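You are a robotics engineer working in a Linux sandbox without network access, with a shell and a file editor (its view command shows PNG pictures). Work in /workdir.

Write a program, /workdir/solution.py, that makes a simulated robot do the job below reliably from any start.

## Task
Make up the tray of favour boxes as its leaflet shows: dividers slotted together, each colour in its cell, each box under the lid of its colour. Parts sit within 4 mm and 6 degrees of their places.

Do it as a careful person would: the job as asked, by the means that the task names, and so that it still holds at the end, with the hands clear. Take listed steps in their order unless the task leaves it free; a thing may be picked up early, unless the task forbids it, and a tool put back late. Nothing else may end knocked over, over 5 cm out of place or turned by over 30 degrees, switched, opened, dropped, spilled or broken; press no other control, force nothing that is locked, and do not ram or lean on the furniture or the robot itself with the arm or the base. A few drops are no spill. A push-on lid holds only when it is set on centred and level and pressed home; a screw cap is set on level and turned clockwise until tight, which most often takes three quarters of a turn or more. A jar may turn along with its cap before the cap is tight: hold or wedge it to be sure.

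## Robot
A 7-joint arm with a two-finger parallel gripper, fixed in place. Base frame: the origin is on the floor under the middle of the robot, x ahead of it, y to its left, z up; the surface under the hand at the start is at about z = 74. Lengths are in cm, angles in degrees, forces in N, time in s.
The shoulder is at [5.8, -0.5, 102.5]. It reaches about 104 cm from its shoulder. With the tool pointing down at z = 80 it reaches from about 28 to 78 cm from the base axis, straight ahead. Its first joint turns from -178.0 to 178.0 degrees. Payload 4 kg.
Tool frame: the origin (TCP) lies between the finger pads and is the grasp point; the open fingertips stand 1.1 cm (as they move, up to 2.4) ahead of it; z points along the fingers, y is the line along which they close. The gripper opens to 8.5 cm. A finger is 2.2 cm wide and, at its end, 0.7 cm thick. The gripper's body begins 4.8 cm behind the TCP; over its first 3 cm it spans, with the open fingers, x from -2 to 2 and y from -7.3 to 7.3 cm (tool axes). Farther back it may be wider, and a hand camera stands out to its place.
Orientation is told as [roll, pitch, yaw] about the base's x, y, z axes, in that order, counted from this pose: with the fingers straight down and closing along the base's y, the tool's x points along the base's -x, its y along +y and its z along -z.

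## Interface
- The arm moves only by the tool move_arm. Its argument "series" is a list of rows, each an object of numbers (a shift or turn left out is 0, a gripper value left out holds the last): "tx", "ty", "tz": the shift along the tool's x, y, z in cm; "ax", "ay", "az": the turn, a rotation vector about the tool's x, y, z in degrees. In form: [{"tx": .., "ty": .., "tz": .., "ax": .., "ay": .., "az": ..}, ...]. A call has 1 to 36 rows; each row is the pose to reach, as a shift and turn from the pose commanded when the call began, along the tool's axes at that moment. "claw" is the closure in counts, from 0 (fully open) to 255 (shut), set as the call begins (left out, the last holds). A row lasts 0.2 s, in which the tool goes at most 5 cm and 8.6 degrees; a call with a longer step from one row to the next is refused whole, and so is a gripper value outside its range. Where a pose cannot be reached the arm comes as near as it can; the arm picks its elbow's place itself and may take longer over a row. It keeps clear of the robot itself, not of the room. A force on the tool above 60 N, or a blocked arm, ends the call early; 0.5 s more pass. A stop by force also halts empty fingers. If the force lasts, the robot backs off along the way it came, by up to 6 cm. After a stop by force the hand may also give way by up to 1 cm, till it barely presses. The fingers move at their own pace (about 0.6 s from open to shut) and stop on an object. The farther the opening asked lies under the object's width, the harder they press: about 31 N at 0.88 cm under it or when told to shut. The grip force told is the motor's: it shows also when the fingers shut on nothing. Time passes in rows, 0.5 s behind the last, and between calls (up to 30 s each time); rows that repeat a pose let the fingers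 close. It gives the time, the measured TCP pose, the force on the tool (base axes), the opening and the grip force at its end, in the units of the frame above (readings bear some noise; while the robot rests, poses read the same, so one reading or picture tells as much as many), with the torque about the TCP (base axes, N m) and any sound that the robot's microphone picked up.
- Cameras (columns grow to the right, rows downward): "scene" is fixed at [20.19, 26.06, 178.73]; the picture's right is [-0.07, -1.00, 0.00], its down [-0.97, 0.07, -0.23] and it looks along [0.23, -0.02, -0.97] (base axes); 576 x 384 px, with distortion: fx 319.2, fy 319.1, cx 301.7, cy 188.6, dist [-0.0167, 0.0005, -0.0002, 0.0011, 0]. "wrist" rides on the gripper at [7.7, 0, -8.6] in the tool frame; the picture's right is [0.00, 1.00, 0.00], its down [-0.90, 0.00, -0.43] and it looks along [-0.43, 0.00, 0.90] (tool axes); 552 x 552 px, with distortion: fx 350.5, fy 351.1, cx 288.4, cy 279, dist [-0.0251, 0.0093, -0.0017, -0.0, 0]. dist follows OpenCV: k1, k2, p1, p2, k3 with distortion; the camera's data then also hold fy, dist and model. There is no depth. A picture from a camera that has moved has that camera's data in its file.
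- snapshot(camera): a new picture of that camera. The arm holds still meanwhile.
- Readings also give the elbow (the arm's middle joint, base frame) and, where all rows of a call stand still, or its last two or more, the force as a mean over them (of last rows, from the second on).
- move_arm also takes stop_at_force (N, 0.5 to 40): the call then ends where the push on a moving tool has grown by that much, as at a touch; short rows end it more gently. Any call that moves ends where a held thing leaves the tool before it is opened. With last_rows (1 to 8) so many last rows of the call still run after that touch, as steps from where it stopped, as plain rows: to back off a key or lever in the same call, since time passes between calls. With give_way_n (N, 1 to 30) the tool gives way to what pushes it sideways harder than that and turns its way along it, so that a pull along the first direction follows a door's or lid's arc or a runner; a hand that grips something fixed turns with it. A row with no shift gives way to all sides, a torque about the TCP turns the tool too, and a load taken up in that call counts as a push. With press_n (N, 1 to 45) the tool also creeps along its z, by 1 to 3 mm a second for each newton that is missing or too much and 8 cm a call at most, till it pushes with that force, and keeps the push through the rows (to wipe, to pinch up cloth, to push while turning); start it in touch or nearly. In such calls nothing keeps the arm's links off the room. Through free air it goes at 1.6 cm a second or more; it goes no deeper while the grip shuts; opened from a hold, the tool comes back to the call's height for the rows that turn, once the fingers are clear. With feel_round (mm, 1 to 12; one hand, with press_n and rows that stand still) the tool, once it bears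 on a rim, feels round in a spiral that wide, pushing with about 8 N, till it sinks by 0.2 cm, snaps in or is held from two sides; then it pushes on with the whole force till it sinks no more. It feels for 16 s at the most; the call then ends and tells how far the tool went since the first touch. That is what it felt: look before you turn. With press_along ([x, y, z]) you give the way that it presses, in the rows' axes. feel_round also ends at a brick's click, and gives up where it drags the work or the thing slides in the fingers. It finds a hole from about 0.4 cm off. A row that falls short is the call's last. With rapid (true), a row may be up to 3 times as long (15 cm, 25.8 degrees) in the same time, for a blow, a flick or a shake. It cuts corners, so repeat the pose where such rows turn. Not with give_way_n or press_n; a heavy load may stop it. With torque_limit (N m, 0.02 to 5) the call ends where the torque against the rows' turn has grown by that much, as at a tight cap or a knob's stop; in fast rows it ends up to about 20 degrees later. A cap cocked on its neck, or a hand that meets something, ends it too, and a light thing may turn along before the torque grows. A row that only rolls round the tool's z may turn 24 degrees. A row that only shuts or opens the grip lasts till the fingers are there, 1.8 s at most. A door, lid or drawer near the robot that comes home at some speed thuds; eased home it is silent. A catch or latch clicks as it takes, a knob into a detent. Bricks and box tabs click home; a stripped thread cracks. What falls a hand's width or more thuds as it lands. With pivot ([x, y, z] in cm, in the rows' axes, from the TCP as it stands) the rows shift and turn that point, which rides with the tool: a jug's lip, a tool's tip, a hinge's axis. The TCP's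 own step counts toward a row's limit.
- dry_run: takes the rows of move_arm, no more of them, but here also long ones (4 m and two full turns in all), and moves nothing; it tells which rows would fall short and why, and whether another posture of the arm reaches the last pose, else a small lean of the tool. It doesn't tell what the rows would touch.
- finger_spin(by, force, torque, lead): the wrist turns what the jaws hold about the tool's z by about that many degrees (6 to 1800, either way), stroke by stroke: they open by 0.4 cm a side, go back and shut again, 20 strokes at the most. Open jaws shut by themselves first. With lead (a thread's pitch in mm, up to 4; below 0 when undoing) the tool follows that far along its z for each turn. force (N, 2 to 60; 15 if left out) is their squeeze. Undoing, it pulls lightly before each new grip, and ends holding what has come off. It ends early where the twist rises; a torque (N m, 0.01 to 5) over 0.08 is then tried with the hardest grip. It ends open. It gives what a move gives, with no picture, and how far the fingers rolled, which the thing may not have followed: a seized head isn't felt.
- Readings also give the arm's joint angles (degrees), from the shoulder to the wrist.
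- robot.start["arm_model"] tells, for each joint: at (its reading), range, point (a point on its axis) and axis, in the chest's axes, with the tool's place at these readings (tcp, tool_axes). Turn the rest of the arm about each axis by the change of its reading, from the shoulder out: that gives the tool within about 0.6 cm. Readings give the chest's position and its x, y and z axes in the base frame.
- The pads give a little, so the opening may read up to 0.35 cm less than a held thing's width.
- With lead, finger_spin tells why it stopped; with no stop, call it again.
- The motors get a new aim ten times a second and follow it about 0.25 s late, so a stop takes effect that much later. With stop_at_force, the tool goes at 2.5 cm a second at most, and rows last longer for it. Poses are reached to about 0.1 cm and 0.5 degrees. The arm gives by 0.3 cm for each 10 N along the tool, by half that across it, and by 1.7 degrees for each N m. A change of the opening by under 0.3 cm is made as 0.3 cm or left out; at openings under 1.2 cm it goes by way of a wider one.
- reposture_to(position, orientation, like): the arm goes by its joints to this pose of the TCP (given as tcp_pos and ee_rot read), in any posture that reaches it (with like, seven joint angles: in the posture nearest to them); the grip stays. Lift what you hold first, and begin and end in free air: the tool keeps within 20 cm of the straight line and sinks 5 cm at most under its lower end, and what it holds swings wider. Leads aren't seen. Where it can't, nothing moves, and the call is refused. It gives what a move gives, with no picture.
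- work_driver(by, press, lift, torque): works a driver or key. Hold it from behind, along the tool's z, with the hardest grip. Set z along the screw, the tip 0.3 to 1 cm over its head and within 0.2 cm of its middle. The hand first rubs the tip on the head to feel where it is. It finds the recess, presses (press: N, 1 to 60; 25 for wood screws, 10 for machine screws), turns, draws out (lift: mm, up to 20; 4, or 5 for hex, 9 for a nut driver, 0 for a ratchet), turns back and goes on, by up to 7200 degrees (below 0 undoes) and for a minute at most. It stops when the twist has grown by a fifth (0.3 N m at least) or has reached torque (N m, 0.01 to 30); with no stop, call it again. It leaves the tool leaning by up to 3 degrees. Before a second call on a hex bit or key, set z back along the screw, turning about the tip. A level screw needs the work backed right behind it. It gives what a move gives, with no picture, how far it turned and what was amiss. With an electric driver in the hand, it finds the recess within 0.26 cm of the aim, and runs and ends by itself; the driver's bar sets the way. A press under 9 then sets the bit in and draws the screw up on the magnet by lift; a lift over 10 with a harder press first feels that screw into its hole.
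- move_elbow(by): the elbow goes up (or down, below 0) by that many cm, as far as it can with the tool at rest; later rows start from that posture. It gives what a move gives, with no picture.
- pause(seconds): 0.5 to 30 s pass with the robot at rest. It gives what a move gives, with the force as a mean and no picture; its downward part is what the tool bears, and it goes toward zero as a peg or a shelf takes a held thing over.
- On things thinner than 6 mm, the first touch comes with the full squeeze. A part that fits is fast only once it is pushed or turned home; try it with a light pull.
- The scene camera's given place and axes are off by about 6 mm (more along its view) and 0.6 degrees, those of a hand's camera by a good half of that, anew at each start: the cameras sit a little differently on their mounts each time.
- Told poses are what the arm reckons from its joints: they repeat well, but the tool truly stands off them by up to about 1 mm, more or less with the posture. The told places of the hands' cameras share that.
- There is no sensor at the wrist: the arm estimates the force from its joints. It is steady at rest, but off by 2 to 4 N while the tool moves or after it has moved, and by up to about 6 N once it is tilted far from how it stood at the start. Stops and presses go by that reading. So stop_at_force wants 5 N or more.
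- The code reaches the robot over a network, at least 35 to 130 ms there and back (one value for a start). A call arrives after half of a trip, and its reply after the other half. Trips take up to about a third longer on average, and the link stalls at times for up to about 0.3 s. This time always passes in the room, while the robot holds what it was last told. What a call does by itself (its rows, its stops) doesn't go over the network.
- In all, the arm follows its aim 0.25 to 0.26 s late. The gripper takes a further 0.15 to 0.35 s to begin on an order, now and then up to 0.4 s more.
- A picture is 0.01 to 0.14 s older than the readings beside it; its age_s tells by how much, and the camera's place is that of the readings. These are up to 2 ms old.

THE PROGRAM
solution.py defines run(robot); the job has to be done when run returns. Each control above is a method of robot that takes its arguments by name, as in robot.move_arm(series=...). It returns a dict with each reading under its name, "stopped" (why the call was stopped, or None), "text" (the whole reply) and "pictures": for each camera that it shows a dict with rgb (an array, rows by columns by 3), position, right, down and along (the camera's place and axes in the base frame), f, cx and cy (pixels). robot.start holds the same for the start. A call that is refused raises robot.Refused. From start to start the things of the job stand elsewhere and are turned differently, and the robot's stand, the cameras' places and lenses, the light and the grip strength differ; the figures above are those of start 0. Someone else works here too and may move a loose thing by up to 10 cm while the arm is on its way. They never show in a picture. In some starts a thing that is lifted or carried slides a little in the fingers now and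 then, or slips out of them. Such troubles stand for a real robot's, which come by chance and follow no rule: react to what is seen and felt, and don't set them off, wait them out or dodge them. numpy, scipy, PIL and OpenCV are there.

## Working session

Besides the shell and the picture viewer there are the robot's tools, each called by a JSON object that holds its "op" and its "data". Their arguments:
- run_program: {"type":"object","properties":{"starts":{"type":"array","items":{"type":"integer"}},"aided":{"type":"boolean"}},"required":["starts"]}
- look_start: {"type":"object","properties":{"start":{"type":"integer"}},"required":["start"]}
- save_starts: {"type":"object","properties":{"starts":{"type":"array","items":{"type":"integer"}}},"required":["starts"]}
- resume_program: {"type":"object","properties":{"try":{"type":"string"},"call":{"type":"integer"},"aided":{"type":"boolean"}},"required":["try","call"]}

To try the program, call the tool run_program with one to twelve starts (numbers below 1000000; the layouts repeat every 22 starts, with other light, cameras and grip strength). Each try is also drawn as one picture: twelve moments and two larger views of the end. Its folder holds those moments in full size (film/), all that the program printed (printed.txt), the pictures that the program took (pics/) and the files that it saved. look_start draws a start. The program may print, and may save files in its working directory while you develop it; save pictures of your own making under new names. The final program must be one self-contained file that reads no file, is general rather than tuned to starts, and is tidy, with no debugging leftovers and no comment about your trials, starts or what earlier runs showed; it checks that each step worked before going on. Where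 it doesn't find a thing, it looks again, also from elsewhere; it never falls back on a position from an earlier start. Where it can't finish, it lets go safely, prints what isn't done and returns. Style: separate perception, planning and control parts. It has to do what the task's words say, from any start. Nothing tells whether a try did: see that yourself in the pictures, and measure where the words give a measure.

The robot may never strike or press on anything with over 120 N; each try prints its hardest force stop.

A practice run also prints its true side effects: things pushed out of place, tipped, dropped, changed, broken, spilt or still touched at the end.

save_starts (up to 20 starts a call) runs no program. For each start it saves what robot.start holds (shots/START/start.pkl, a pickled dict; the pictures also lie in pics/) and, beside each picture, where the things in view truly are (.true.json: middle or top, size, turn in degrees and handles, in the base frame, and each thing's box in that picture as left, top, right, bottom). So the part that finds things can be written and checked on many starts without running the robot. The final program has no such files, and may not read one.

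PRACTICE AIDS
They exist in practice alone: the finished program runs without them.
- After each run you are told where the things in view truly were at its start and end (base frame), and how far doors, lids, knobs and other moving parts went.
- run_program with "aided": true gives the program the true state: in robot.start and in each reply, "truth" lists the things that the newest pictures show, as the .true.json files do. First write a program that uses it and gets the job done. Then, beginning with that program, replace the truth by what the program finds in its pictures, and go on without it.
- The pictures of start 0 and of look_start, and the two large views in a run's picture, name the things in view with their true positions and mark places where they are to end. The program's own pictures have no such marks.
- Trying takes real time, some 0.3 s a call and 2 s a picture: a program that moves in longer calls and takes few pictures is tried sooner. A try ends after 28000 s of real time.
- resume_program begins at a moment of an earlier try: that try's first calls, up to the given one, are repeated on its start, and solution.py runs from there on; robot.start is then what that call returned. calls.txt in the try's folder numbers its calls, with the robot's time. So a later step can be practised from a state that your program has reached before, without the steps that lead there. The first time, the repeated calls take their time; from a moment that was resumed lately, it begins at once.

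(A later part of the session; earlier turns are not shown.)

```bash
cd /workdir && wc -l src/*.py dev/*.py && cat src/a_model.py
```

```text
  273 src/a_model.py
  183 src/b_vision.py
  223 src/c_detect.py
  201 src/d_world.py
  206 src/e_plan.py
   89 src/f_control.py
  192 src/g_job.py
  108 dev/ba0.py
   31 dev/hooks.py
   30 dev/leaf0.py
   26 dev/lib.py
   27 dev/main_exp.py
   15 dev/main_job.py
   15 dev/main_survey.py
   21 dev/ortho0.py
   14 dev/show.py
   13 dev/t1.py
   16 dev/t10.py
   23 dev/t11.py
   40 dev/t2.py
   25 dev/t3.py
   28 dev/t4.py
   18 dev/t5.py
   22 dev/t6.py
   12 dev/t7.py
   24 dev/t8.py
   15 dev/t9.py
   17 dev/trace.py
 1907 total
"""Makes up a tray of favour boxes: dividers, six boxes and their lids, as the leaflet shows.

The parts of the program, in order: the kit's and the hand's geometry, perception, planning,
control, and the job itself. Lengths are in cm, angles in degrees, all in the base frame.
"""
import itertools

import cv2
import numpy as np
from scipy.optimize import linear_sum_assignment
from scipy.spatial.transform import Rotation

# ======================================================================================
# Geometry
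# ======================================================================================

TABLE_Z = 74.0
SHOULDER = np.array([6.0, 0.0, 102.5])
UP = np.array([0.0, 0.0, 1.0])
TOOL_DOWN = np.diag([-1.0, 1.0, -1.0])
COLOURS = ("red", "yellow", "green", "pink", "blue", "white")

TRAY_LENGTH, TRAY_WIDTH, TRAY_HEIGHT, TRAY_WALL = 16.5, 11.05, 2.5, 0.25
BOX_SIDE, BOX_HEIGHT, CARD = 4.8, 4.0, 0.15
LID_SIDE, LID_HEIGHT = 5.2, 1.6
LONG_LENGTH, SHORT_LENGTH, DIVIDER_HEIGHT, DIVIDER_THICKNESS = 15.8, 10.37, 2.2, 0.4
CELL_PITCH, SLOT_WIDTH, SLOT_MOUTH = 5.46, 0.5, 0.9
RACK_PITCH, RACK_FLOOR, RACK_TOP = 3.8, 1.0, 1.5
LEAFLET_WIDTH, LEAFLET_HEIGHT, LEAFLET_SLOPE, LEAFLET_FOOT = 41.3, 29.5, 60.0, 1.2


def turn(axis, degrees):
    return Rotation.from_euler(axis, degrees, degrees=True).as_matrix()


def wrap(angle, period=360.0):
    return (angle + period / 2) % period - period / 2


def unit(vector):
    return vector / np.maximum(np.linalg.norm(vector, axis=-1, keepdims=True), 1e-9)


def bearing(vector):
    return float(np.degrees(np.arctan2(vector[1], vector[0])))


class Pose:
    """A rigid transform: axes R (as columns) and origin t."""

    def __init__(self, t=(0, 0, 0), R=np.eye(3)):
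        self.t, self.R = np.array(t, float), np.array(R, float)

    @staticmethod
    def flat(x, y, z, yaw=0.0):
        return Pose((x, y, z), turn("z", yaw))

    def __matmul__(self, other):
        return Pose(self.R @ other.t + self.t, self.R @ other.R)

    def inverse(self):
        return Pose(-self.R.T @ self.t, self.R.T)

    def apply(self, points):
        return np.asarray(points, float) @ self.R.T + self.t

    def local(self, points):
        return (np.asarray(points, float) - self.t) @ self.R

    def shifted(self, shift):
        return Pose(self.t + shift, self.R)

    def raised(self, height):
        return self.shifted(height * UP)

    def angle_to(self, other):
        return float(np.degrees(Rotation.from_matrix(self.R.T @ other.R).magnitude()))

    @property
    def yaw(self):
        return bearing(self.R[:, 0])

    @property
    def tilt(self):
        return float(np.degrees(np.arccos(np.clip(self.R[2, 2], -1, 1))))


def block(x0, x1, y0, y1, z0, z1):
    return [[min(x0, x1), min(y0, y1), min(z0, z1)], [max(x0, x1), max(y0, y1), max(z0, z1)]]


def outline(length, width, z, inset=0.0):
    """The four sides of a level rectangle, each stopping `inset` short of the corners."""
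    x, y = length / 2, width / 2
    return ([((inset - x, s * y, z), (x - inset, s * y, z)) for s in (-1, 1)]
            + [((s * x, inset - y, z), (s * x, y - inset, z)) for s in (-1, 1)])


def uprights(length, width, z0, z1):
    return [((i * length / 2, j * width / 2, z0), (i * length / 2, j * width / 2, z1))
            for i in (-1, 1) for j in (-1, 1)]


def walls(length, width, z0, z1, thickness):
    x, y = length / 2, width / 2
    return ([block(-x, x, s * y, s * (y - thickness), z0, z1) for s in (-1, 1)]
            + [block(s * x, s * (x - thickness), -y, y, z0, z1) for s in (-1, 1)])


def wall_points(length, width, heights):
    return [np.add(a, np.subtract(b, a) * k) for z in heights
            for a, b in outline(length, width, z) for k in (0.15, 0.32, 0.5, 0.68, 0.85)]


def face_points(length, width, z, count=4):
    return [(x, y, z) for x in np.linspace(-length / 2, length / 2, count)
            for y in np.linspace(-width / 2, width / 2, count)]


class Shape:
    """A part, with its origin under its middle: solid blocks, sampled edges and colour probes.

    `edges` holds (segments, weight) pairs; edges of weight 1 are those that always show well.
    """

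    def __init__(self, size, blocks, edges=(), probes=None, spacing=0.3):
        self.size = np.array(size, float)
        self.blocks = np.array(blocks, float)
        self.probes = {name: np.array(points, float) for name, points in (probes or {}).items()}
        samples = []
        segments = [(segment, weight) for group, weight in edges for segment in group]
        for number, (segment, weight) in enumerate(segments):
            a, b = np.array(segment, float)
            length = np.linalg.norm(b - a)
            count = max(3, int(min(length / spacing, 24)))
            margin = min(0.2 / length, 0.35)
            samples += [np.r_[a + (b - a) * k, (b - a) / length, weight, number]
                        for k in np.linspace(margin, 1 - margin, count)]
        samples = np.array(samples).reshape(-1, 8)
        self.points, self.tangents = samples[:, :3], samples[:, 3:6]
        self.weights, self.edge_of = samples[:, 6], samples[:, 7].astype(int)


def open_box_shape(length, width, height, wall, probes):
    inner = (length - 2 * wall, width - 2 * wall)
    blocks = walls(length, width, 0, height, wall)
    blocks.append(block(-length / 2, length / 2, -width / 2, width / 2, 0, wall))
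    edges = [(outline(length, width, height) + outline(*inner, height), 1.0),
             (outline(length, width, 0) + uprights(length, width, 0, height), 0.4),
             (outline(*inner, wall), 0.15)]
    return Shape((length, width, height), blocks, edges, probes)


def lid_shape():
    side, top, inner = LID_SIDE, LID_HEIGHT, LID_SIDE - 2 * CARD
    blocks = walls(side, side, 0, top, CARD)
    blocks.append(block(-side / 2, side / 2, -side / 2, side / 2, top - CARD, top))
    edges = [(outline(side, side, top), 1.0),
             (outline(3.93, 3.93, top, 0.3) + outline(3.67, 3.67, top, 0.2), 0.7),
             (outline(side, side, 0) + uprights(side, side, 0, top), 0.4)]
    ring = [(0.33 * np.cos(a), 0.33 * np.sin(a), top) for a in np.arange(8) * np.pi / 4]
    probes = {"paint": wall_points(2.5, 2.5, [top]) + wall_points(side, side, [top / 2]),
              "emblem": ring, "lining": face_points(inner - 1, inner - 1, top - CARD)}
    return Shape((side, side, top), blocks, edges, probes)


def divider_shape(length, slots, slots_up):
    half, y, top = length / 2, DIVIDER_THICKNESS / 2, DIVIDER_HEIGHT
    mouth, back = (top, 0.0) if slots_up else (0.0, top)
    cuts = [-half] + [x + s * SLOT_WIDTH / 2 for x in slots for s in (-1, 1)] + [half]
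    blocks = [block(-half, half, -y, y, back, top / 2)]
    blocks += [block(a, b, -y, y, top / 2, mouth) for a, b in zip(cuts[::2], cuts[1::2])]
    lips = [-half] + [x + s * SLOT_MOUTH / 2 for x in slots for s in (-1, 1)] + [half]
    along = {back: [((-half, s * y, back), (half, s * y, back)) for s in (-1, 1)],
             mouth: [((a, s * y, mouth), (b, s * y, mouth))
                     for a, b in zip(lips[::2], lips[1::2]) for s in (-1, 1)]}
    ends = {z: [((x, -y, z), (x, y, z)) for x in (-half, half)] for z in (0.0, top)}
    slot_lips = [((x, -y, mouth), (x, y, mouth)) for x in lips[1:-1]]
    edges = [(along[top] + ends[top], 1.0),
             (along[0.0] + ends[0.0] + slot_lips + uprights(length, 2 * y, 0, top), 0.5)]
    spots = [x for x in np.linspace(0.6 - half, half - 0.6, 14) if min(abs(x - np.array(slots))) > 0.6]
    probes = {"paint": [(x, 0, top) for x in spots] + [(x, s * y, 1.5) for x in spots for s in (-1, 1)]}
    return Shape((length, 2 * y, top), blocks, edges, probes)


def rack_shape():
    rails = [(k * RACK_PITCH + s * 0.25, k * RACK_PITCH + s) for k in (-1, 0, 1) for s in (-1, 1)]
    tops = [k * RACK_PITCH + s * DIVIDER_THICKNESS / 2 for k in (-1, 0, 1) for s in (-1, 1)]
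    blocks = [block(-4.5, 4.5, -5.35, 5.35, 0, RACK_FLOOR)]
    blocks += [block(-4.5, 4.5, a, b, RACK_FLOOR, RACK_TOP) for a, b in rails]
    edges = [(outline(9, 10.7, RACK_FLOOR), 1.0), (outline(9, 10.7, 0), 0.4),
             ([((-4.5, b, RACK_TOP), (4.5, b, RACK_TOP)) for _, b in rails], 0.4),
             ([((x, a, RACK_TOP), (x, b, RACK_TOP)) for a, b in rails for x in (-4.5, 4.5)], 0.4),
             ([((-5, y, RACK_FLOOR + DIVIDER_HEIGHT), (5, y, RACK_FLOOR + DIVIDER_HEIGHT)) for y in tops], 0.7)]
    paint = [(x, y, RACK_FLOOR) for x in np.linspace(-4, 4, 7) for y in (-5.05, -1.9, 1.9, 5.05)]
    return Shape((9, 10.7, RACK_FLOOR), blocks, edges, {"paint": paint})


def leaflet_shape():
    """The board, with its origin in the middle of its lower edge and y running up its slope."""
    x, low = LEAFLET_WIDTH / 2, -LEAFLET_FOOT
    lines = [((-x, y, 0), (x, y, 0)) for y in np.linspace(low, LEAFLET_HEIGHT, 20)]
    return Shape((LEAFLET_WIDTH, LEAFLET_HEIGHT, 0), [block(-x, x, low, LEAFLET_HEIGHT, -0.5, 0)], [(lines, 1.0)])


BOX = open_box_shape(BOX_SIDE, BOX_SIDE, BOX_HEIGHT, CARD, {
    "paint": wall_points(BOX_SIDE, BOX_SIDE, (1.2, 2.2, 3.2)),
    "rim": wall_points(BOX_SIDE - CARD, BOX_SIDE - CARD, [BOX_HEIGHT]),
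    "lining": wall_points(BOX_SIDE - 2 * CARD, BOX_SIDE - 2 * CARD, (1.2, 2.6)) + face_points(3, 3, CARD)})
TRAY = open_box_shape(TRAY_LENGTH, TRAY_WIDTH, TRAY_HEIGHT, TRAY_WALL, {
    "paint": face_points(14, 9, TRAY_WALL, 6) + wall_points(TRAY_LENGTH, TRAY_WIDTH, [1.4])})
LID = lid_shape()
LONG = divider_shape(LONG_LENGTH, (-CELL_PITCH / 2, CELL_PITCH / 2), slots_up=True)
SHORT = divider_shape(SHORT_LENGTH, (0.0,), slots_up=False)
RACK = rack_shape()
LEAFLET = leaflet_shape()


class Body:
    """A shape at a pose."""

    def __init__(self, shape, pose):
        self.shape, self.pose = shape, pose

    @property
    def middle(self):
        return self.pose.apply([0, 0, self.shape.size[2] / 2])

    def points(self):
        return self.pose.apply(self.shape.points)

    def corners(self):
        return self.pose.apply([corner for low, high in self.shape.blocks
                                for corner in itertools.product(*zip(low, high))])

    def hides(self, points, eye, margin):
        """Which points lie behind this body (grown by the margin), as seen from the eye."""
        start = self.pose.local(points)[:, None]
        ray = self.pose.local(eye) - start
        ray[np.abs(ray) < 1e-9] = 1e-9
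        a = (self.shape.blocks[:, 0] - margin - start) / ray
        b = (self.shape.blocks[:, 1] + margin - start) / ray
        enter, leave = np.minimum(a, b).max(2), np.maximum(a, b).min(2)
        return ((enter < leave) & (leave > 0) & (enter < 1)).any(1)

    def distance(self, points):
        """The least distance from this body to any of the points (below 0 if one is inside)."""
        local = self.pose.local(points)[:, None]
        outside = np.maximum(self.shape.blocks[:, 0] - local, local - self.shape.blocks[:, 1])
        depth = np.minimum(outside.max(2), 0)
        return float((np.linalg.norm(np.maximum(outside, 0), axis=2) + depth).min())


def fingertip_reach(opening):
    """How far the fingertips stand ahead of the TCP: the fingers swing on parallel links."""
    return 1.05 + 0.955 * (np.sqrt(5.715 ** 2 - (opening / 2 - 0.49) ** 2) - 4.304)


def finger_blocks(opening):
    tip, y = fingertip_reach(opening), opening / 2
    blocks = []
    for s in (-1, 1):
        blocks += [block(-1.1, 1.1, s * y, s * (y + 0.75), tip - 3.9, tip),
                   block(-1.1, 1.1, s * y, s * (y + 1.45), tip - 3.9, tip - 1.3),
                   block(-1.95, 1.95, s * (y - 0.1), s * (y + 3.2), tip - 6.5, tip - 3.5)]
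    return blocks


def hand_shape(opening, with_camera=False):
    blocks = finger_blocks(opening) + [block(-2, 2, -7.3, 7.3, -9, -4.4)]
    if with_camera:
        blocks += [block(-5, 11, -5.5, 5.5, -17, -6.5), block(-5.5, 5.5, -5.5, 5.5, -36, -8)]
    return Shape((0, 0, 0), blocks)
```

```bash
cd /workdir && cat src/b_vision.py src/c_detect.py
```

```text
# ======================================================================================
# Perception: pictures, and fitting a shape's edges to them
# ======================================================================================

EDGE_NOISE = 0.7    # px for one edge sample; large, because the samples of an edge err together
RESTING = (3.0, 3.0, 0.01, 0.02, 0.02, 20.0)    # how free a pose is: x, y, z, then the turns


class View:
    """One picture with its camera; `mount` corrects the camera's told place and axes."""

    def __init__(self, picture, hand=None, mount=np.zeros(6)):
        u, _, vt = np.linalg.svd(np.array([picture[k] for k in ("right", "down", "along")]).T)
        self.told = Pose(picture["position"], u @ vt)
        self.focal = np.array([picture["f"], picture.get("fy", picture["f"])])
        self.centre = np.array([picture["cx"], picture["cy"]])
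        self.distortion = np.array(picture.get("dist", np.zeros(5)), float)
        self.rgb = cv2.GaussianBlur(picture["rgb"].astype(np.float32), (0, 0), 0.6)
        self.size = np.array(self.rgb.shape[1::-1])
        smooth = cv2.blur(self.rgb, (5, 1))
        self.grain = float(np.median(np.linalg.norm(smooth[1:] - smooth[:-1], axis=2)))
        self.hand = hand
        self.set_mount(mount)

    def set_mount(self, mount):
        self.camera = self.told @ Pose(mount[:3], Rotation.from_rotvec(mount[3:], degrees=True).as_matrix())

    def project(self, points):
        local = self.camera.local(points)
        depth = np.maximum(local[..., 2], 1e-3)
        x, y = np.clip(local[..., 0] / depth, -2, 2), np.clip(local[..., 1] / depth, -2, 2)
        k1, k2, p1, p2, k3 = self.distortion
        r = x * x + y * y
        scale = 1 + r * (k1 + r * (k2 + r * k3))
        return np.stack([x * scale + 2 * p1 * x * y + p2 * (r + 2 * x * x),
                         y * scale + p1 * (r + 2 * y * y) + 2 * p2 * x * y], -1) * self.focal + self.centre

    def sensitivity(self, points, normals):
        """Pixels moved along each normal for each cm that its point moves (one 3-vector a point)."""
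        base = self.project(points)
        return np.stack([((self.project(points + 0.01 * axis) - base) * normals).sum(1) * 100
                         for axis in np.eye(3)], 1)

    def framed(self, pixels, border):
        return ((pixels > border) & (pixels < self.size - 1 - border)).all(-1)

    def sample(self, pixels):
        pixels = pixels.astype(np.float32)
        return cv2.remap(self.rgb, pixels[..., 0], pixels[..., 1], cv2.INTER_CUBIC,
                         borderMode=cv2.BORDER_REPLICATE)

    def shows(self, points, body=None, others=()):
        """Which points are in the picture and not behind their own body, the others or the hand."""
        seen = self.framed(self.project(points), 5)
        screens = [(other, 0.04) for other in others] + [(body, -0.004), (self.hand, 0.1)]
        for screen, margin in screens:
            if screen is not None and seen.any():
                seen[seen] = ~screen.hides(points[seen], self.camera.t, margin)
        return seen

    def colours(self, body, probe, others=()):
        """The colours at those of a body's probes that face the camera well enough."""
        points = body.pose.apply(body.shape.probes[probe])
        seen = self.shows(points, body, others)
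        if probe == "paint":
            for shift in 0.012 * np.linalg.norm(body.middle - self.camera.t) * self.camera.R.T[:2]:
                seen &= ~body.hides(points, self.camera.t + 8 * shift, -0.004)
                seen &= ~body.hides(points, self.camera.t - 8 * shift, -0.004)
        return self.sample(self.project(points[seen])[None])[0] if seen.any() else np.zeros((0, 3))


class Trace:
    """The picture's gradient across every visible edge sample of a body."""

    def __init__(self, view, body, others, reach):
        shape = body.shape
        points = body.points()
        pixels = view.project(points)
        ahead = view.project(points + 0.01 * shape.tangents @ body.pose.R.T) - pixels
        scale = view.focal[0] / np.linalg.norm(points - view.camera.t, axis=1)
        long_enough = np.linalg.norm(ahead, axis=1) * 100 > 0.2 * scale
        self.view = view
        self.index = np.flatnonzero(view.shows(points, body, others) & long_enough)
        self.pixels = pixels[self.index]
        self.weights = shape.weights[self.index]
        tangents = unit(ahead[self.index])
        self.normals = tangents[:, ::-1] * [1, -1]
        steps = np.arange(-2 * np.ceil(reach) - 1, 2 * np.ceil(reach) + 2) / 2
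        self.steps = steps[1:-1]
        self.gradient = np.zeros((0, len(self.steps)))
        if len(self.index):
            line = self.pixels[:, None] + steps[:, None] * self.normals[:, None]
            profile = np.mean([view.sample(line + k * tangents[:, None]) for k in (-2, -1, 0, 1, 2)], 0)
            self.gradient = np.linalg.norm(profile[:, 2:] - profile[:, :-2], axis=2)

    def nearest_edges(self, spread):
        """For each sample: the offset (px) of the likeliest edge nearby, and whether there is one."""
        g, steps = self.gradient, self.steps
        peak = (g[:, 1:-1] >= g[:, :-2]) & (g[:, 1:-1] > g[:, 2:])
        peak &= g[:, 1:-1] > max(3.0, 2.5 * self.view.grain)
        merit = peak * np.sqrt(g[:, 1:-1]) * np.exp(-0.5 * (steps[1:-1] / spread) ** 2)
        row, best = np.arange(len(g)), merit.argmax(1) + 1
        before, at, after = g[row, best - 1], g[row, best], g[row, best + 1]
        fraction = 0.25 * (before - after) / np.minimum(before - 2 * at + after, -1e-6)
        return steps[best] + np.clip(fraction, -0.5, 0.5), peak.any(1)


def pose_jacobian(view, body, index, normals, frame):
    """Pixels along the normals per cm of shift and per degree of turn, in the given frame."""
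    points = body.pose.apply(body.shape.points[index])
    rate = view.sensitivity(points, normals)
    return np.c_[rate @ frame.R, np.radians(np.cross(points - frame.t, rate) @ frame.R)]


def displaced(body, step, frame):
    spin = Rotation.from_rotvec(frame.R @ step[3:], degrees=True).as_matrix()
    pose = Pose(spin @ (body.pose.t - frame.t) + frame.t + frame.R @ step[:3], spin @ body.pose.R)
    return Body(body.shape, pose)


def search(view, body, ranges, others=(), frame=None):
    """The best match of the body's edges on a grid of displacements: ranges are {freedom: reach}."""
    frame = frame or Pose(body.middle)
    trace = Trace(view, body, others, 1)
    if len(trace.index) < 8:
        return body
    jacobian = pose_jacobian(view, body, trace.index, trace.normals, frame)[:, list(ranges)]
    swing = np.abs(jacobian) * list(ranges.values())
    trace = Trace(view, body, others, min(swing.sum(1).max() + 1, 70))
    counts = np.clip(np.ceil(swing.max(0) / 0.9), 1, 11)
    grid = np.array(list(itertools.product(*[np.linspace(-r, r, 2 * int(n) + 1)
                                             for r, n in zip(ranges.values(), counts)])))
    coarseness = max((swing.max(0) / counts).max(), 1.0)
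    strength = (trace.gradient / (trace.gradient + 6 + 4 * view.grain)).astype(np.float32)
    strength = cv2.dilate(strength, np.ones((1, 2 * int(coarseness - 0.5) + 1)))
    strength -= 0.5 * cv2.blur(strength, (int(12 * coarseness) + 1, 1))
    column = np.rint((grid @ jacobian.T - trace.steps[0]) * 2).astype(np.int32)
    column = np.clip(column, 0, len(trace.steps) - 1)
    merit = strength[np.arange(len(strength)), column] @ trace.weights
    merit -= 0.01 * trace.weights.sum() * ((grid / list(ranges.values())) ** 2).sum(1)
    step = np.zeros(6)
    step[list(ranges)] = grid[merit.argmax()]
    body = displaced(body, step, frame)
    if coarseness > 1.3:
        return search(view, body, {k: 1.6 * r / n for (k, r), n in zip(ranges.items(), counts)}, others, frame)
    return body


def refine(views, body, freedom=RESTING, others=(), frame=None):
    """Robust least-squares fit of the body's edges; `freedom` is the spread allowed about its pose."""
    frame = frame or Pose(body.middle)
    prior = 1 / np.square(freedom)
    total = np.zeros(6)
    fitted = body
    for spread in (1.5, 1.0, 0.8):
        traces = [trace for trace in (Trace(view, fitted, others, 3) for view in views) if len(trace.index)]
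        if not traces:
            break
        jacobian = np.vstack([pose_jacobian(t.view, fitted, t.index, t.normals, frame) for t in traces])
        offset, found = (np.concatenate(part) for part in zip(*[t.nearest_edges(spread) for t in traces]))
        weight = np.concatenate([t.weights for t in traces]) * found / EDGE_NOISE ** 2
        step = np.zeros(6)
        for _ in range(4):
            robust = weight / (1 + ((offset - jacobian @ step) / (0.55 * spread)) ** 2)
            step = np.linalg.solve(jacobian.T @ (jacobian * robust[:, None]) + np.diag(prior),
                                   jacobian.T @ (robust * offset) - prior * total)
        total += step
        fitted = displaced(body, total, frame)
    return fitted


def support(view, body, others=()):
    """How well the picture bears a body out: (share of its visible edges found, share of it in view)."""
    trace = Trace(view, body, others, 3)
    main = body.shape.weights == 1
    in_view = main[trace.index].sum() / main.sum()
    if len(trace.index) < 8:
        return 0.0, in_view
    offset, found = trace.nearest_edges(1.0)
    hit = found & (np.abs(offset) < 0.9)
    return float(np.average(hit, weights=trace.weights ** 2)), in_view


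# ======================================================================================
# Perception: finding the parts and telling their colours
# ======================================================================================


class Plan:
    """A picture redrawn as a map of one level plane."""

    def __init__(self, view, height, middle, radius, cell):
        self.middle, self.cell, self.height = np.array(middle[:2], float), cell, height
        self.half = int(radius / cell)
        axis = np.arange(-self.half, self.half + 1) * cell
        x, y = np.meshgrid(axis + self.middle[0], axis + self.middle[1])
        points = np.dstack([x, y, np.full_like(x, height)])
        self.rgb = view.sample(view.project(points))
        coarse = points[::3, ::3]
        valid = view.shows(coarse.reshape(-1, 3)).reshape(coarse.shape[:2]).astype(np.uint8)
        valid = cv2.resize(valid, x.shape[::-1], interpolation=cv2.INTER_NEAREST)
        self.valid = cv2.erode(valid, np.ones((5, 5))).astype(np.float32)

    def place(self, column, row, yaw=0.0):
        offset = turn("z", yaw)[:2, :2] @ (np.array([column, row]) - self.half) * self.cell
        return self.middle + offset

    def turned(self, image, yaw):
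        matrix = cv2.getRotationMatrix2D((self.half, self.half), yaw, 1)
        return cv2.warpAffine(image, matrix, image.shape[1::-1])


def shifted(image, right, down):
    return cv2.warpAffine(image, np.float32([[1, 0, -right], [0, 1, -down]]), image.shape[1::-1])


def rectangles(view, length, width, height, middle, radius, count):
    """Places (x, y, yaw) where a level rectangle of that size may lie, the likeliest first."""
    cell = max(0.03 * width, 0.11, radius / 190)
    plan = Plan(view, height, middle, radius, cell)
    smooth = cv2.GaussianBlur(plan.rgb, (0, 0), 0.8)
    gx, gy = (cv2.Sobel(smooth, cv2.CV_32F, dx, 1 - dx, scale=1 / 4) for dx in (1, 0))
    xx, yy, xy = ((a * b).sum(2) for a, b in ((gx, gx), (gy, gy), (gx, gy)))
    energy = np.sqrt(xx + yy) + 1e-3
    gain = plan.valid / (energy * (energy + 5 + 3 * view.grain))
    cos2, sin2 = (xx - yy) * gain, 2 * xy * gain
    best = np.zeros(xx.shape, np.float32)
    best_yaw = np.zeros(xx.shape, np.float32)
    step = 5 if length < 8 else 2.5
    for yaw in np.arange(0, 90, step):
        angle = np.radians(2 * yaw)
        across = plan.turned(cos2 * np.float32(np.cos(angle)) + sin2 * np.float32(np.sin(angle)), yaw)
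        across = np.sign(across) * np.maximum(np.abs(across) - 0.15, 0)
        for a, b, extra in ((length, width, 0), (width, length, 90))[:1 + (length != width)]:
            ends = cv2.blur(np.maximum(across, 0), (1, max(int(0.85 * b / cell), 1)))
            sides = cv2.blur(np.maximum(-across, 0), (max(int(0.85 * a / cell), 1), 1))
            four = [shifted(ends, s * a / 2 / cell, 0) for s in (-1, 1)]
            four += [shifted(sides, 0, s * b / 2 / cell) for s in (-1, 1)]
            score = plan.turned(np.prod(np.array(four) + 0.06, 0), -yaw)
            best_yaw[score > best] = yaw + extra
            best = np.maximum(best, score)
    peaks = (best == cv2.dilate(best, np.ones((7, 7)))) & (best > 0.2 ** 4)
    rows, columns = np.nonzero(peaks)
    order = np.argsort(-best[rows, columns])[:count]
    return [(*plan.place(columns[k], rows[k]), float(best_yaw[rows[k], columns[k]])) for k in order]


# Paints against the bare table, on a face that looks up: log(R/G), log(B/G), log brightness.
PAINTS = {"red": (0.99, 0.07, -0.85), "yellow": (0.22, -1.14, -0.35), "green": (-0.55, -0.41, -0.8),
          "pink": (0.39, 0.09, -0.08), "blue": (-0.32, 0.62, -0.72), "white": (0.0, 0.0, 0.15),
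          "brown": (0.24, -0.37, -0.5)}


def tint(rgb, white):
    level = np.log((np.maximum(rgb, 0) + 6) / (white + 6))
    return np.stack([level[..., 0] - level[..., 1], level[..., 2] - level[..., 1], level.mean(-1)], -1)


def table_colour(view, middle, radius):
    """The colour of the bare table round a place: the cooler, brighter part of what lies there."""
    angles = np.radians(np.arange(0, 360, 6))
    ring = np.vstack([np.c_[middle[0] + r * np.cos(angles), middle[1] + r * np.sin(angles),
                            np.full(len(angles), TABLE_Z)] for r in (radius + 1.5, radius + 3, radius + 5)])
    ring = ring[view.shows(ring)]
    colours = view.sample(view.project(ring)[None])[0] if len(ring) > 10 else view.rgb[::9, ::9].reshape(-1, 3)
    colours = colours[colours.min(1) >= np.percentile(colours.min(1), 35)]
    order = np.argsort(colours[:, 2] / (colours[:, 0] + 1))
    return np.median(colours[order[int(0.4 * len(order)):int(0.9 * len(order)) + 1]], 0)


def paint_misfit(tints, paint, faintest=0.7, shade=0.0):
    """How unlike a paint the tints are (about 1 is near); blur and shade make a paint look fainter."""
    hue, brightness = np.array(PAINTS[paint][:2]), PAINTS[paint][2] - shade
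    strength = np.clip(tints[..., :2] @ hue / max(hue @ hue, 1e-6), faintest, 1.25)
    off_hue = np.linalg.norm(tints[..., :2] - strength[..., None] * hue, axis=-1)
    off_brightness = np.maximum(np.abs(tints[..., 2] - brightness) - 0.22, 0)
    return np.hypot(off_hue / (0.06 + 0.06 * np.linalg.norm(hue)), off_brightness / 0.15)


def appearance(view, body, others=()):
    """(paint, misfit): the paint that a body placed here would have, and how badly the colours fit."""
    white = table_colour(view, body.middle, np.hypot(*body.shape.size[:2]) / 2)
    tints = {probe: tint(view.colours(body, probe, others), white) for probe in body.shape.probes}
    paint = tints["paint"]
    if body.shape not in (BOX, LID):
        if len(paint) < 4:
            return "brown", np.inf
        paint[:, 2] = PAINTS["brown"][2]
        return "brown", float(np.percentile(paint_misfit(paint, "brown", 0.6), 75))
    side_share = 0.3 if body.shape is BOX or body.pose.tilt > 45 else 0.1
    if len(paint) >= 5:
        misfits = {c: np.percentile(paint_misfit(paint, c, 0.7 - side_share, side_share), 60) for c in COLOURS}
    elif len(tints.get("rim", ())) >= 5:
        misfits = {c: np.median(paint_misfit(tints["rim"], c, 0.25)) + 0.5 for c in COLOURS}
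    else:
        return None, np.inf
    colour = min(misfits, key=misfits.get)
    misfit = misfits[colour]
    if len(tints["lining"]) >= 4:
        lining, hue = tints["lining"], np.array(PAINTS[colour][:2])
        glow = np.clip(lining[:, :2] @ hue / max(hue @ hue, 1e-6), 0, 0.25)[:, None] * hue
        darkness = 0.25 if body.shape is BOX else 0.05
        misfit = max(misfit, np.percentile(np.linalg.norm(lining[:, :2] - glow, axis=1), 70) / 0.07,
                     (np.median(lining[:, 2]) + darkness) / 0.05)
    if len(tints.get("emblem", ())) >= 4 and colour not in ("yellow", "white"):
        contrast = np.linalg.norm(tints["emblem"] - np.median(paint, 0), axis=1)
        misfit = max(misfit, (0.3 - np.percentile(contrast, 75)) / 0.07)
    return colour, float(misfit)


class Sighting:
    """A body found in a picture, with its paint and how well the picture bears it out."""

    def __init__(self, view, body, others=()):
        self.view, self.body = view, body
        self.support, self.in_view = support(view, body, others)
        self.colour, self.misfit = appearance(view, body, others)
        self.merit = self.support - 0.06 * self.misfit - 0.2 * (1 - self.in_view)

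    @property
    def sound(self):
        return self.support > 0.5 and self.misfit < 2.2 and self.in_view > 0.4


def track(view, body, reach, others=(), freedom=RESTING, turn_reach=4.0):
    """The body fitted anew within `reach` of where it was."""
    return refine([view], search(view, body, {0: reach, 1: reach, 5: turn_reach}, others), freedom, others)


def overlap(a, b):
    """Whether two bodies would stand in each other's place."""
    gap = np.linalg.norm(a.middle[:2] - b.middle[:2])
    return gap < 0.42 * (min(a.shape.size[:2]) + min(b.shape.size[:2]))


def find_standing(view, shapes, middle, radius, freedom=RESTING):
    """Sightings of the given shapes standing on the table, the best first, none in another's place."""
    sightings = []
    for shape in shapes:
        count = 14 if shape in (BOX, LID) else 3
        reach, turns = (1.2, (0, 90)) if shape is RACK else (0.3, (0,))
        for x, y, yaw in rectangles(view, *shape.size[:2], TABLE_Z + shape.size[2], middle, radius, count):
            for body in (Body(shape, Pose.flat(x, y, TABLE_Z, yaw + extra)) for extra in turns):
                if appearance(view, body)[1] < 4:
                    sightings.append(Sighting(view, track(view, body, reach, freedom=freedom)))
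    kept = []
    for sighting in sorted((s for s in sightings if s.sound), key=lambda s: -s.merit):
        if not any(overlap(sighting.body, other.body) for other in kept):
            kept.append(sighting)
    return kept


def find_racked(view, rack):
    """Sightings of the dividers that stand in the rack's grooves."""
    sightings = []
    for groove in (-1, 0, 1):
        pose = rack.pose @ Pose((0, groove * RACK_PITCH, RACK_FLOOR))
        for shape in (LONG, SHORT):
            body = Body(shape, pose)
            body = search(view, body, {0: 1.2, 1: 0.15, 5: 1.0}, [rack], Pose(body.middle, pose.R))
            sighting = Sighting(view, refine([view], body, others=[rack]), [rack])
            ends = sighting.body.pose.apply([(s * (shape.size[0] / 2 - 0.3), 0, DIVIDER_HEIGHT) for s in (-1, 1)])
            ends = tint(view.sample(view.project(ends)[None])[0], table_colour(view, rack.middle, 8))
            if sighting.sound and sighting.support > 0.6 and (ends[:, 1] < -0.12).all():
                sightings.append(sighting)
                break
    return sightings


def read_leaflet(view, middle, facing):
    """(merit, the leaflet's pose, its colour plan) from the panel that shows the tray from above.

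    The panel's six squares are sought on the leaflet's slope, for every place and heading.
    """
    pitch, panel = 2.97, (14.9, 6.15)
    rise, run = np.sin(np.radians(LEAFLET_SLOPE)), np.cos(np.radians(LEAFLET_SLOPE))
    white = table_colour(view, middle, 6)
    spots = [(du, dv) for du in (-0.55, 0.55) for dv in (-0.55, 0.55)]
    fits = {}
    for v in sorted({row * pitch + dv for row in (0.5, -0.5) for _, dv in spots}):
        plan = Plan(view, TABLE_Z + LEAFLET_FOOT + (panel[1] + v) * rise, middle, 36, 0.3)
        tints = tint(plan.rgb, white)
        fits[v] = np.dstack([np.exp(-0.1 * paint_misfit(tints, c, 0.5, 0.15) ** 2) * plan.valid for c in COLOURS])
    best = (0.0, None, None)
    for yaw in facing + np.arange(-48, 49, 3):
        axes = turn("z", yaw)[:2, :2] / plan.cell
        cells = np.array([np.min([shifted_channels(fits[row * pitch + dv],
                                                   axes @ (column * pitch + du, (row * pitch + dv) * run))
                                  for du, dv in spots], 0) for row in (0.5, -0.5) for column in (-1, 0, 1)])
        score = cells.max(0).mean(-1) * cells.max(-1).mean(0)
        row, column = np.unravel_index(score.argmax(), score.shape)
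        if score[row, column] > best[0]:
            foot = plan.place(column, row) - turn("z", yaw)[:2, :2] @ (panel[0], panel[1] * run)
            chosen = cells[:, row, column]
            picks = linear_sum_assignment(-chosen)[1]
            merit = float(score[row, column]) if chosen[np.arange(6), picks].min() > 0.25 else 0.0
            if merit > best[0]:
                pose = Pose((*foot, TABLE_Z + LEAFLET_FOOT), turn("z", yaw) @ turn("x", LEAFLET_SLOPE))
                best = (merit, pose, [COLOURS[k] for k in picks])
    return best


def shifted_channels(image, shift):
    return np.roll(image, np.rint(-shift[::-1]).astype(int), (0, 1))
```

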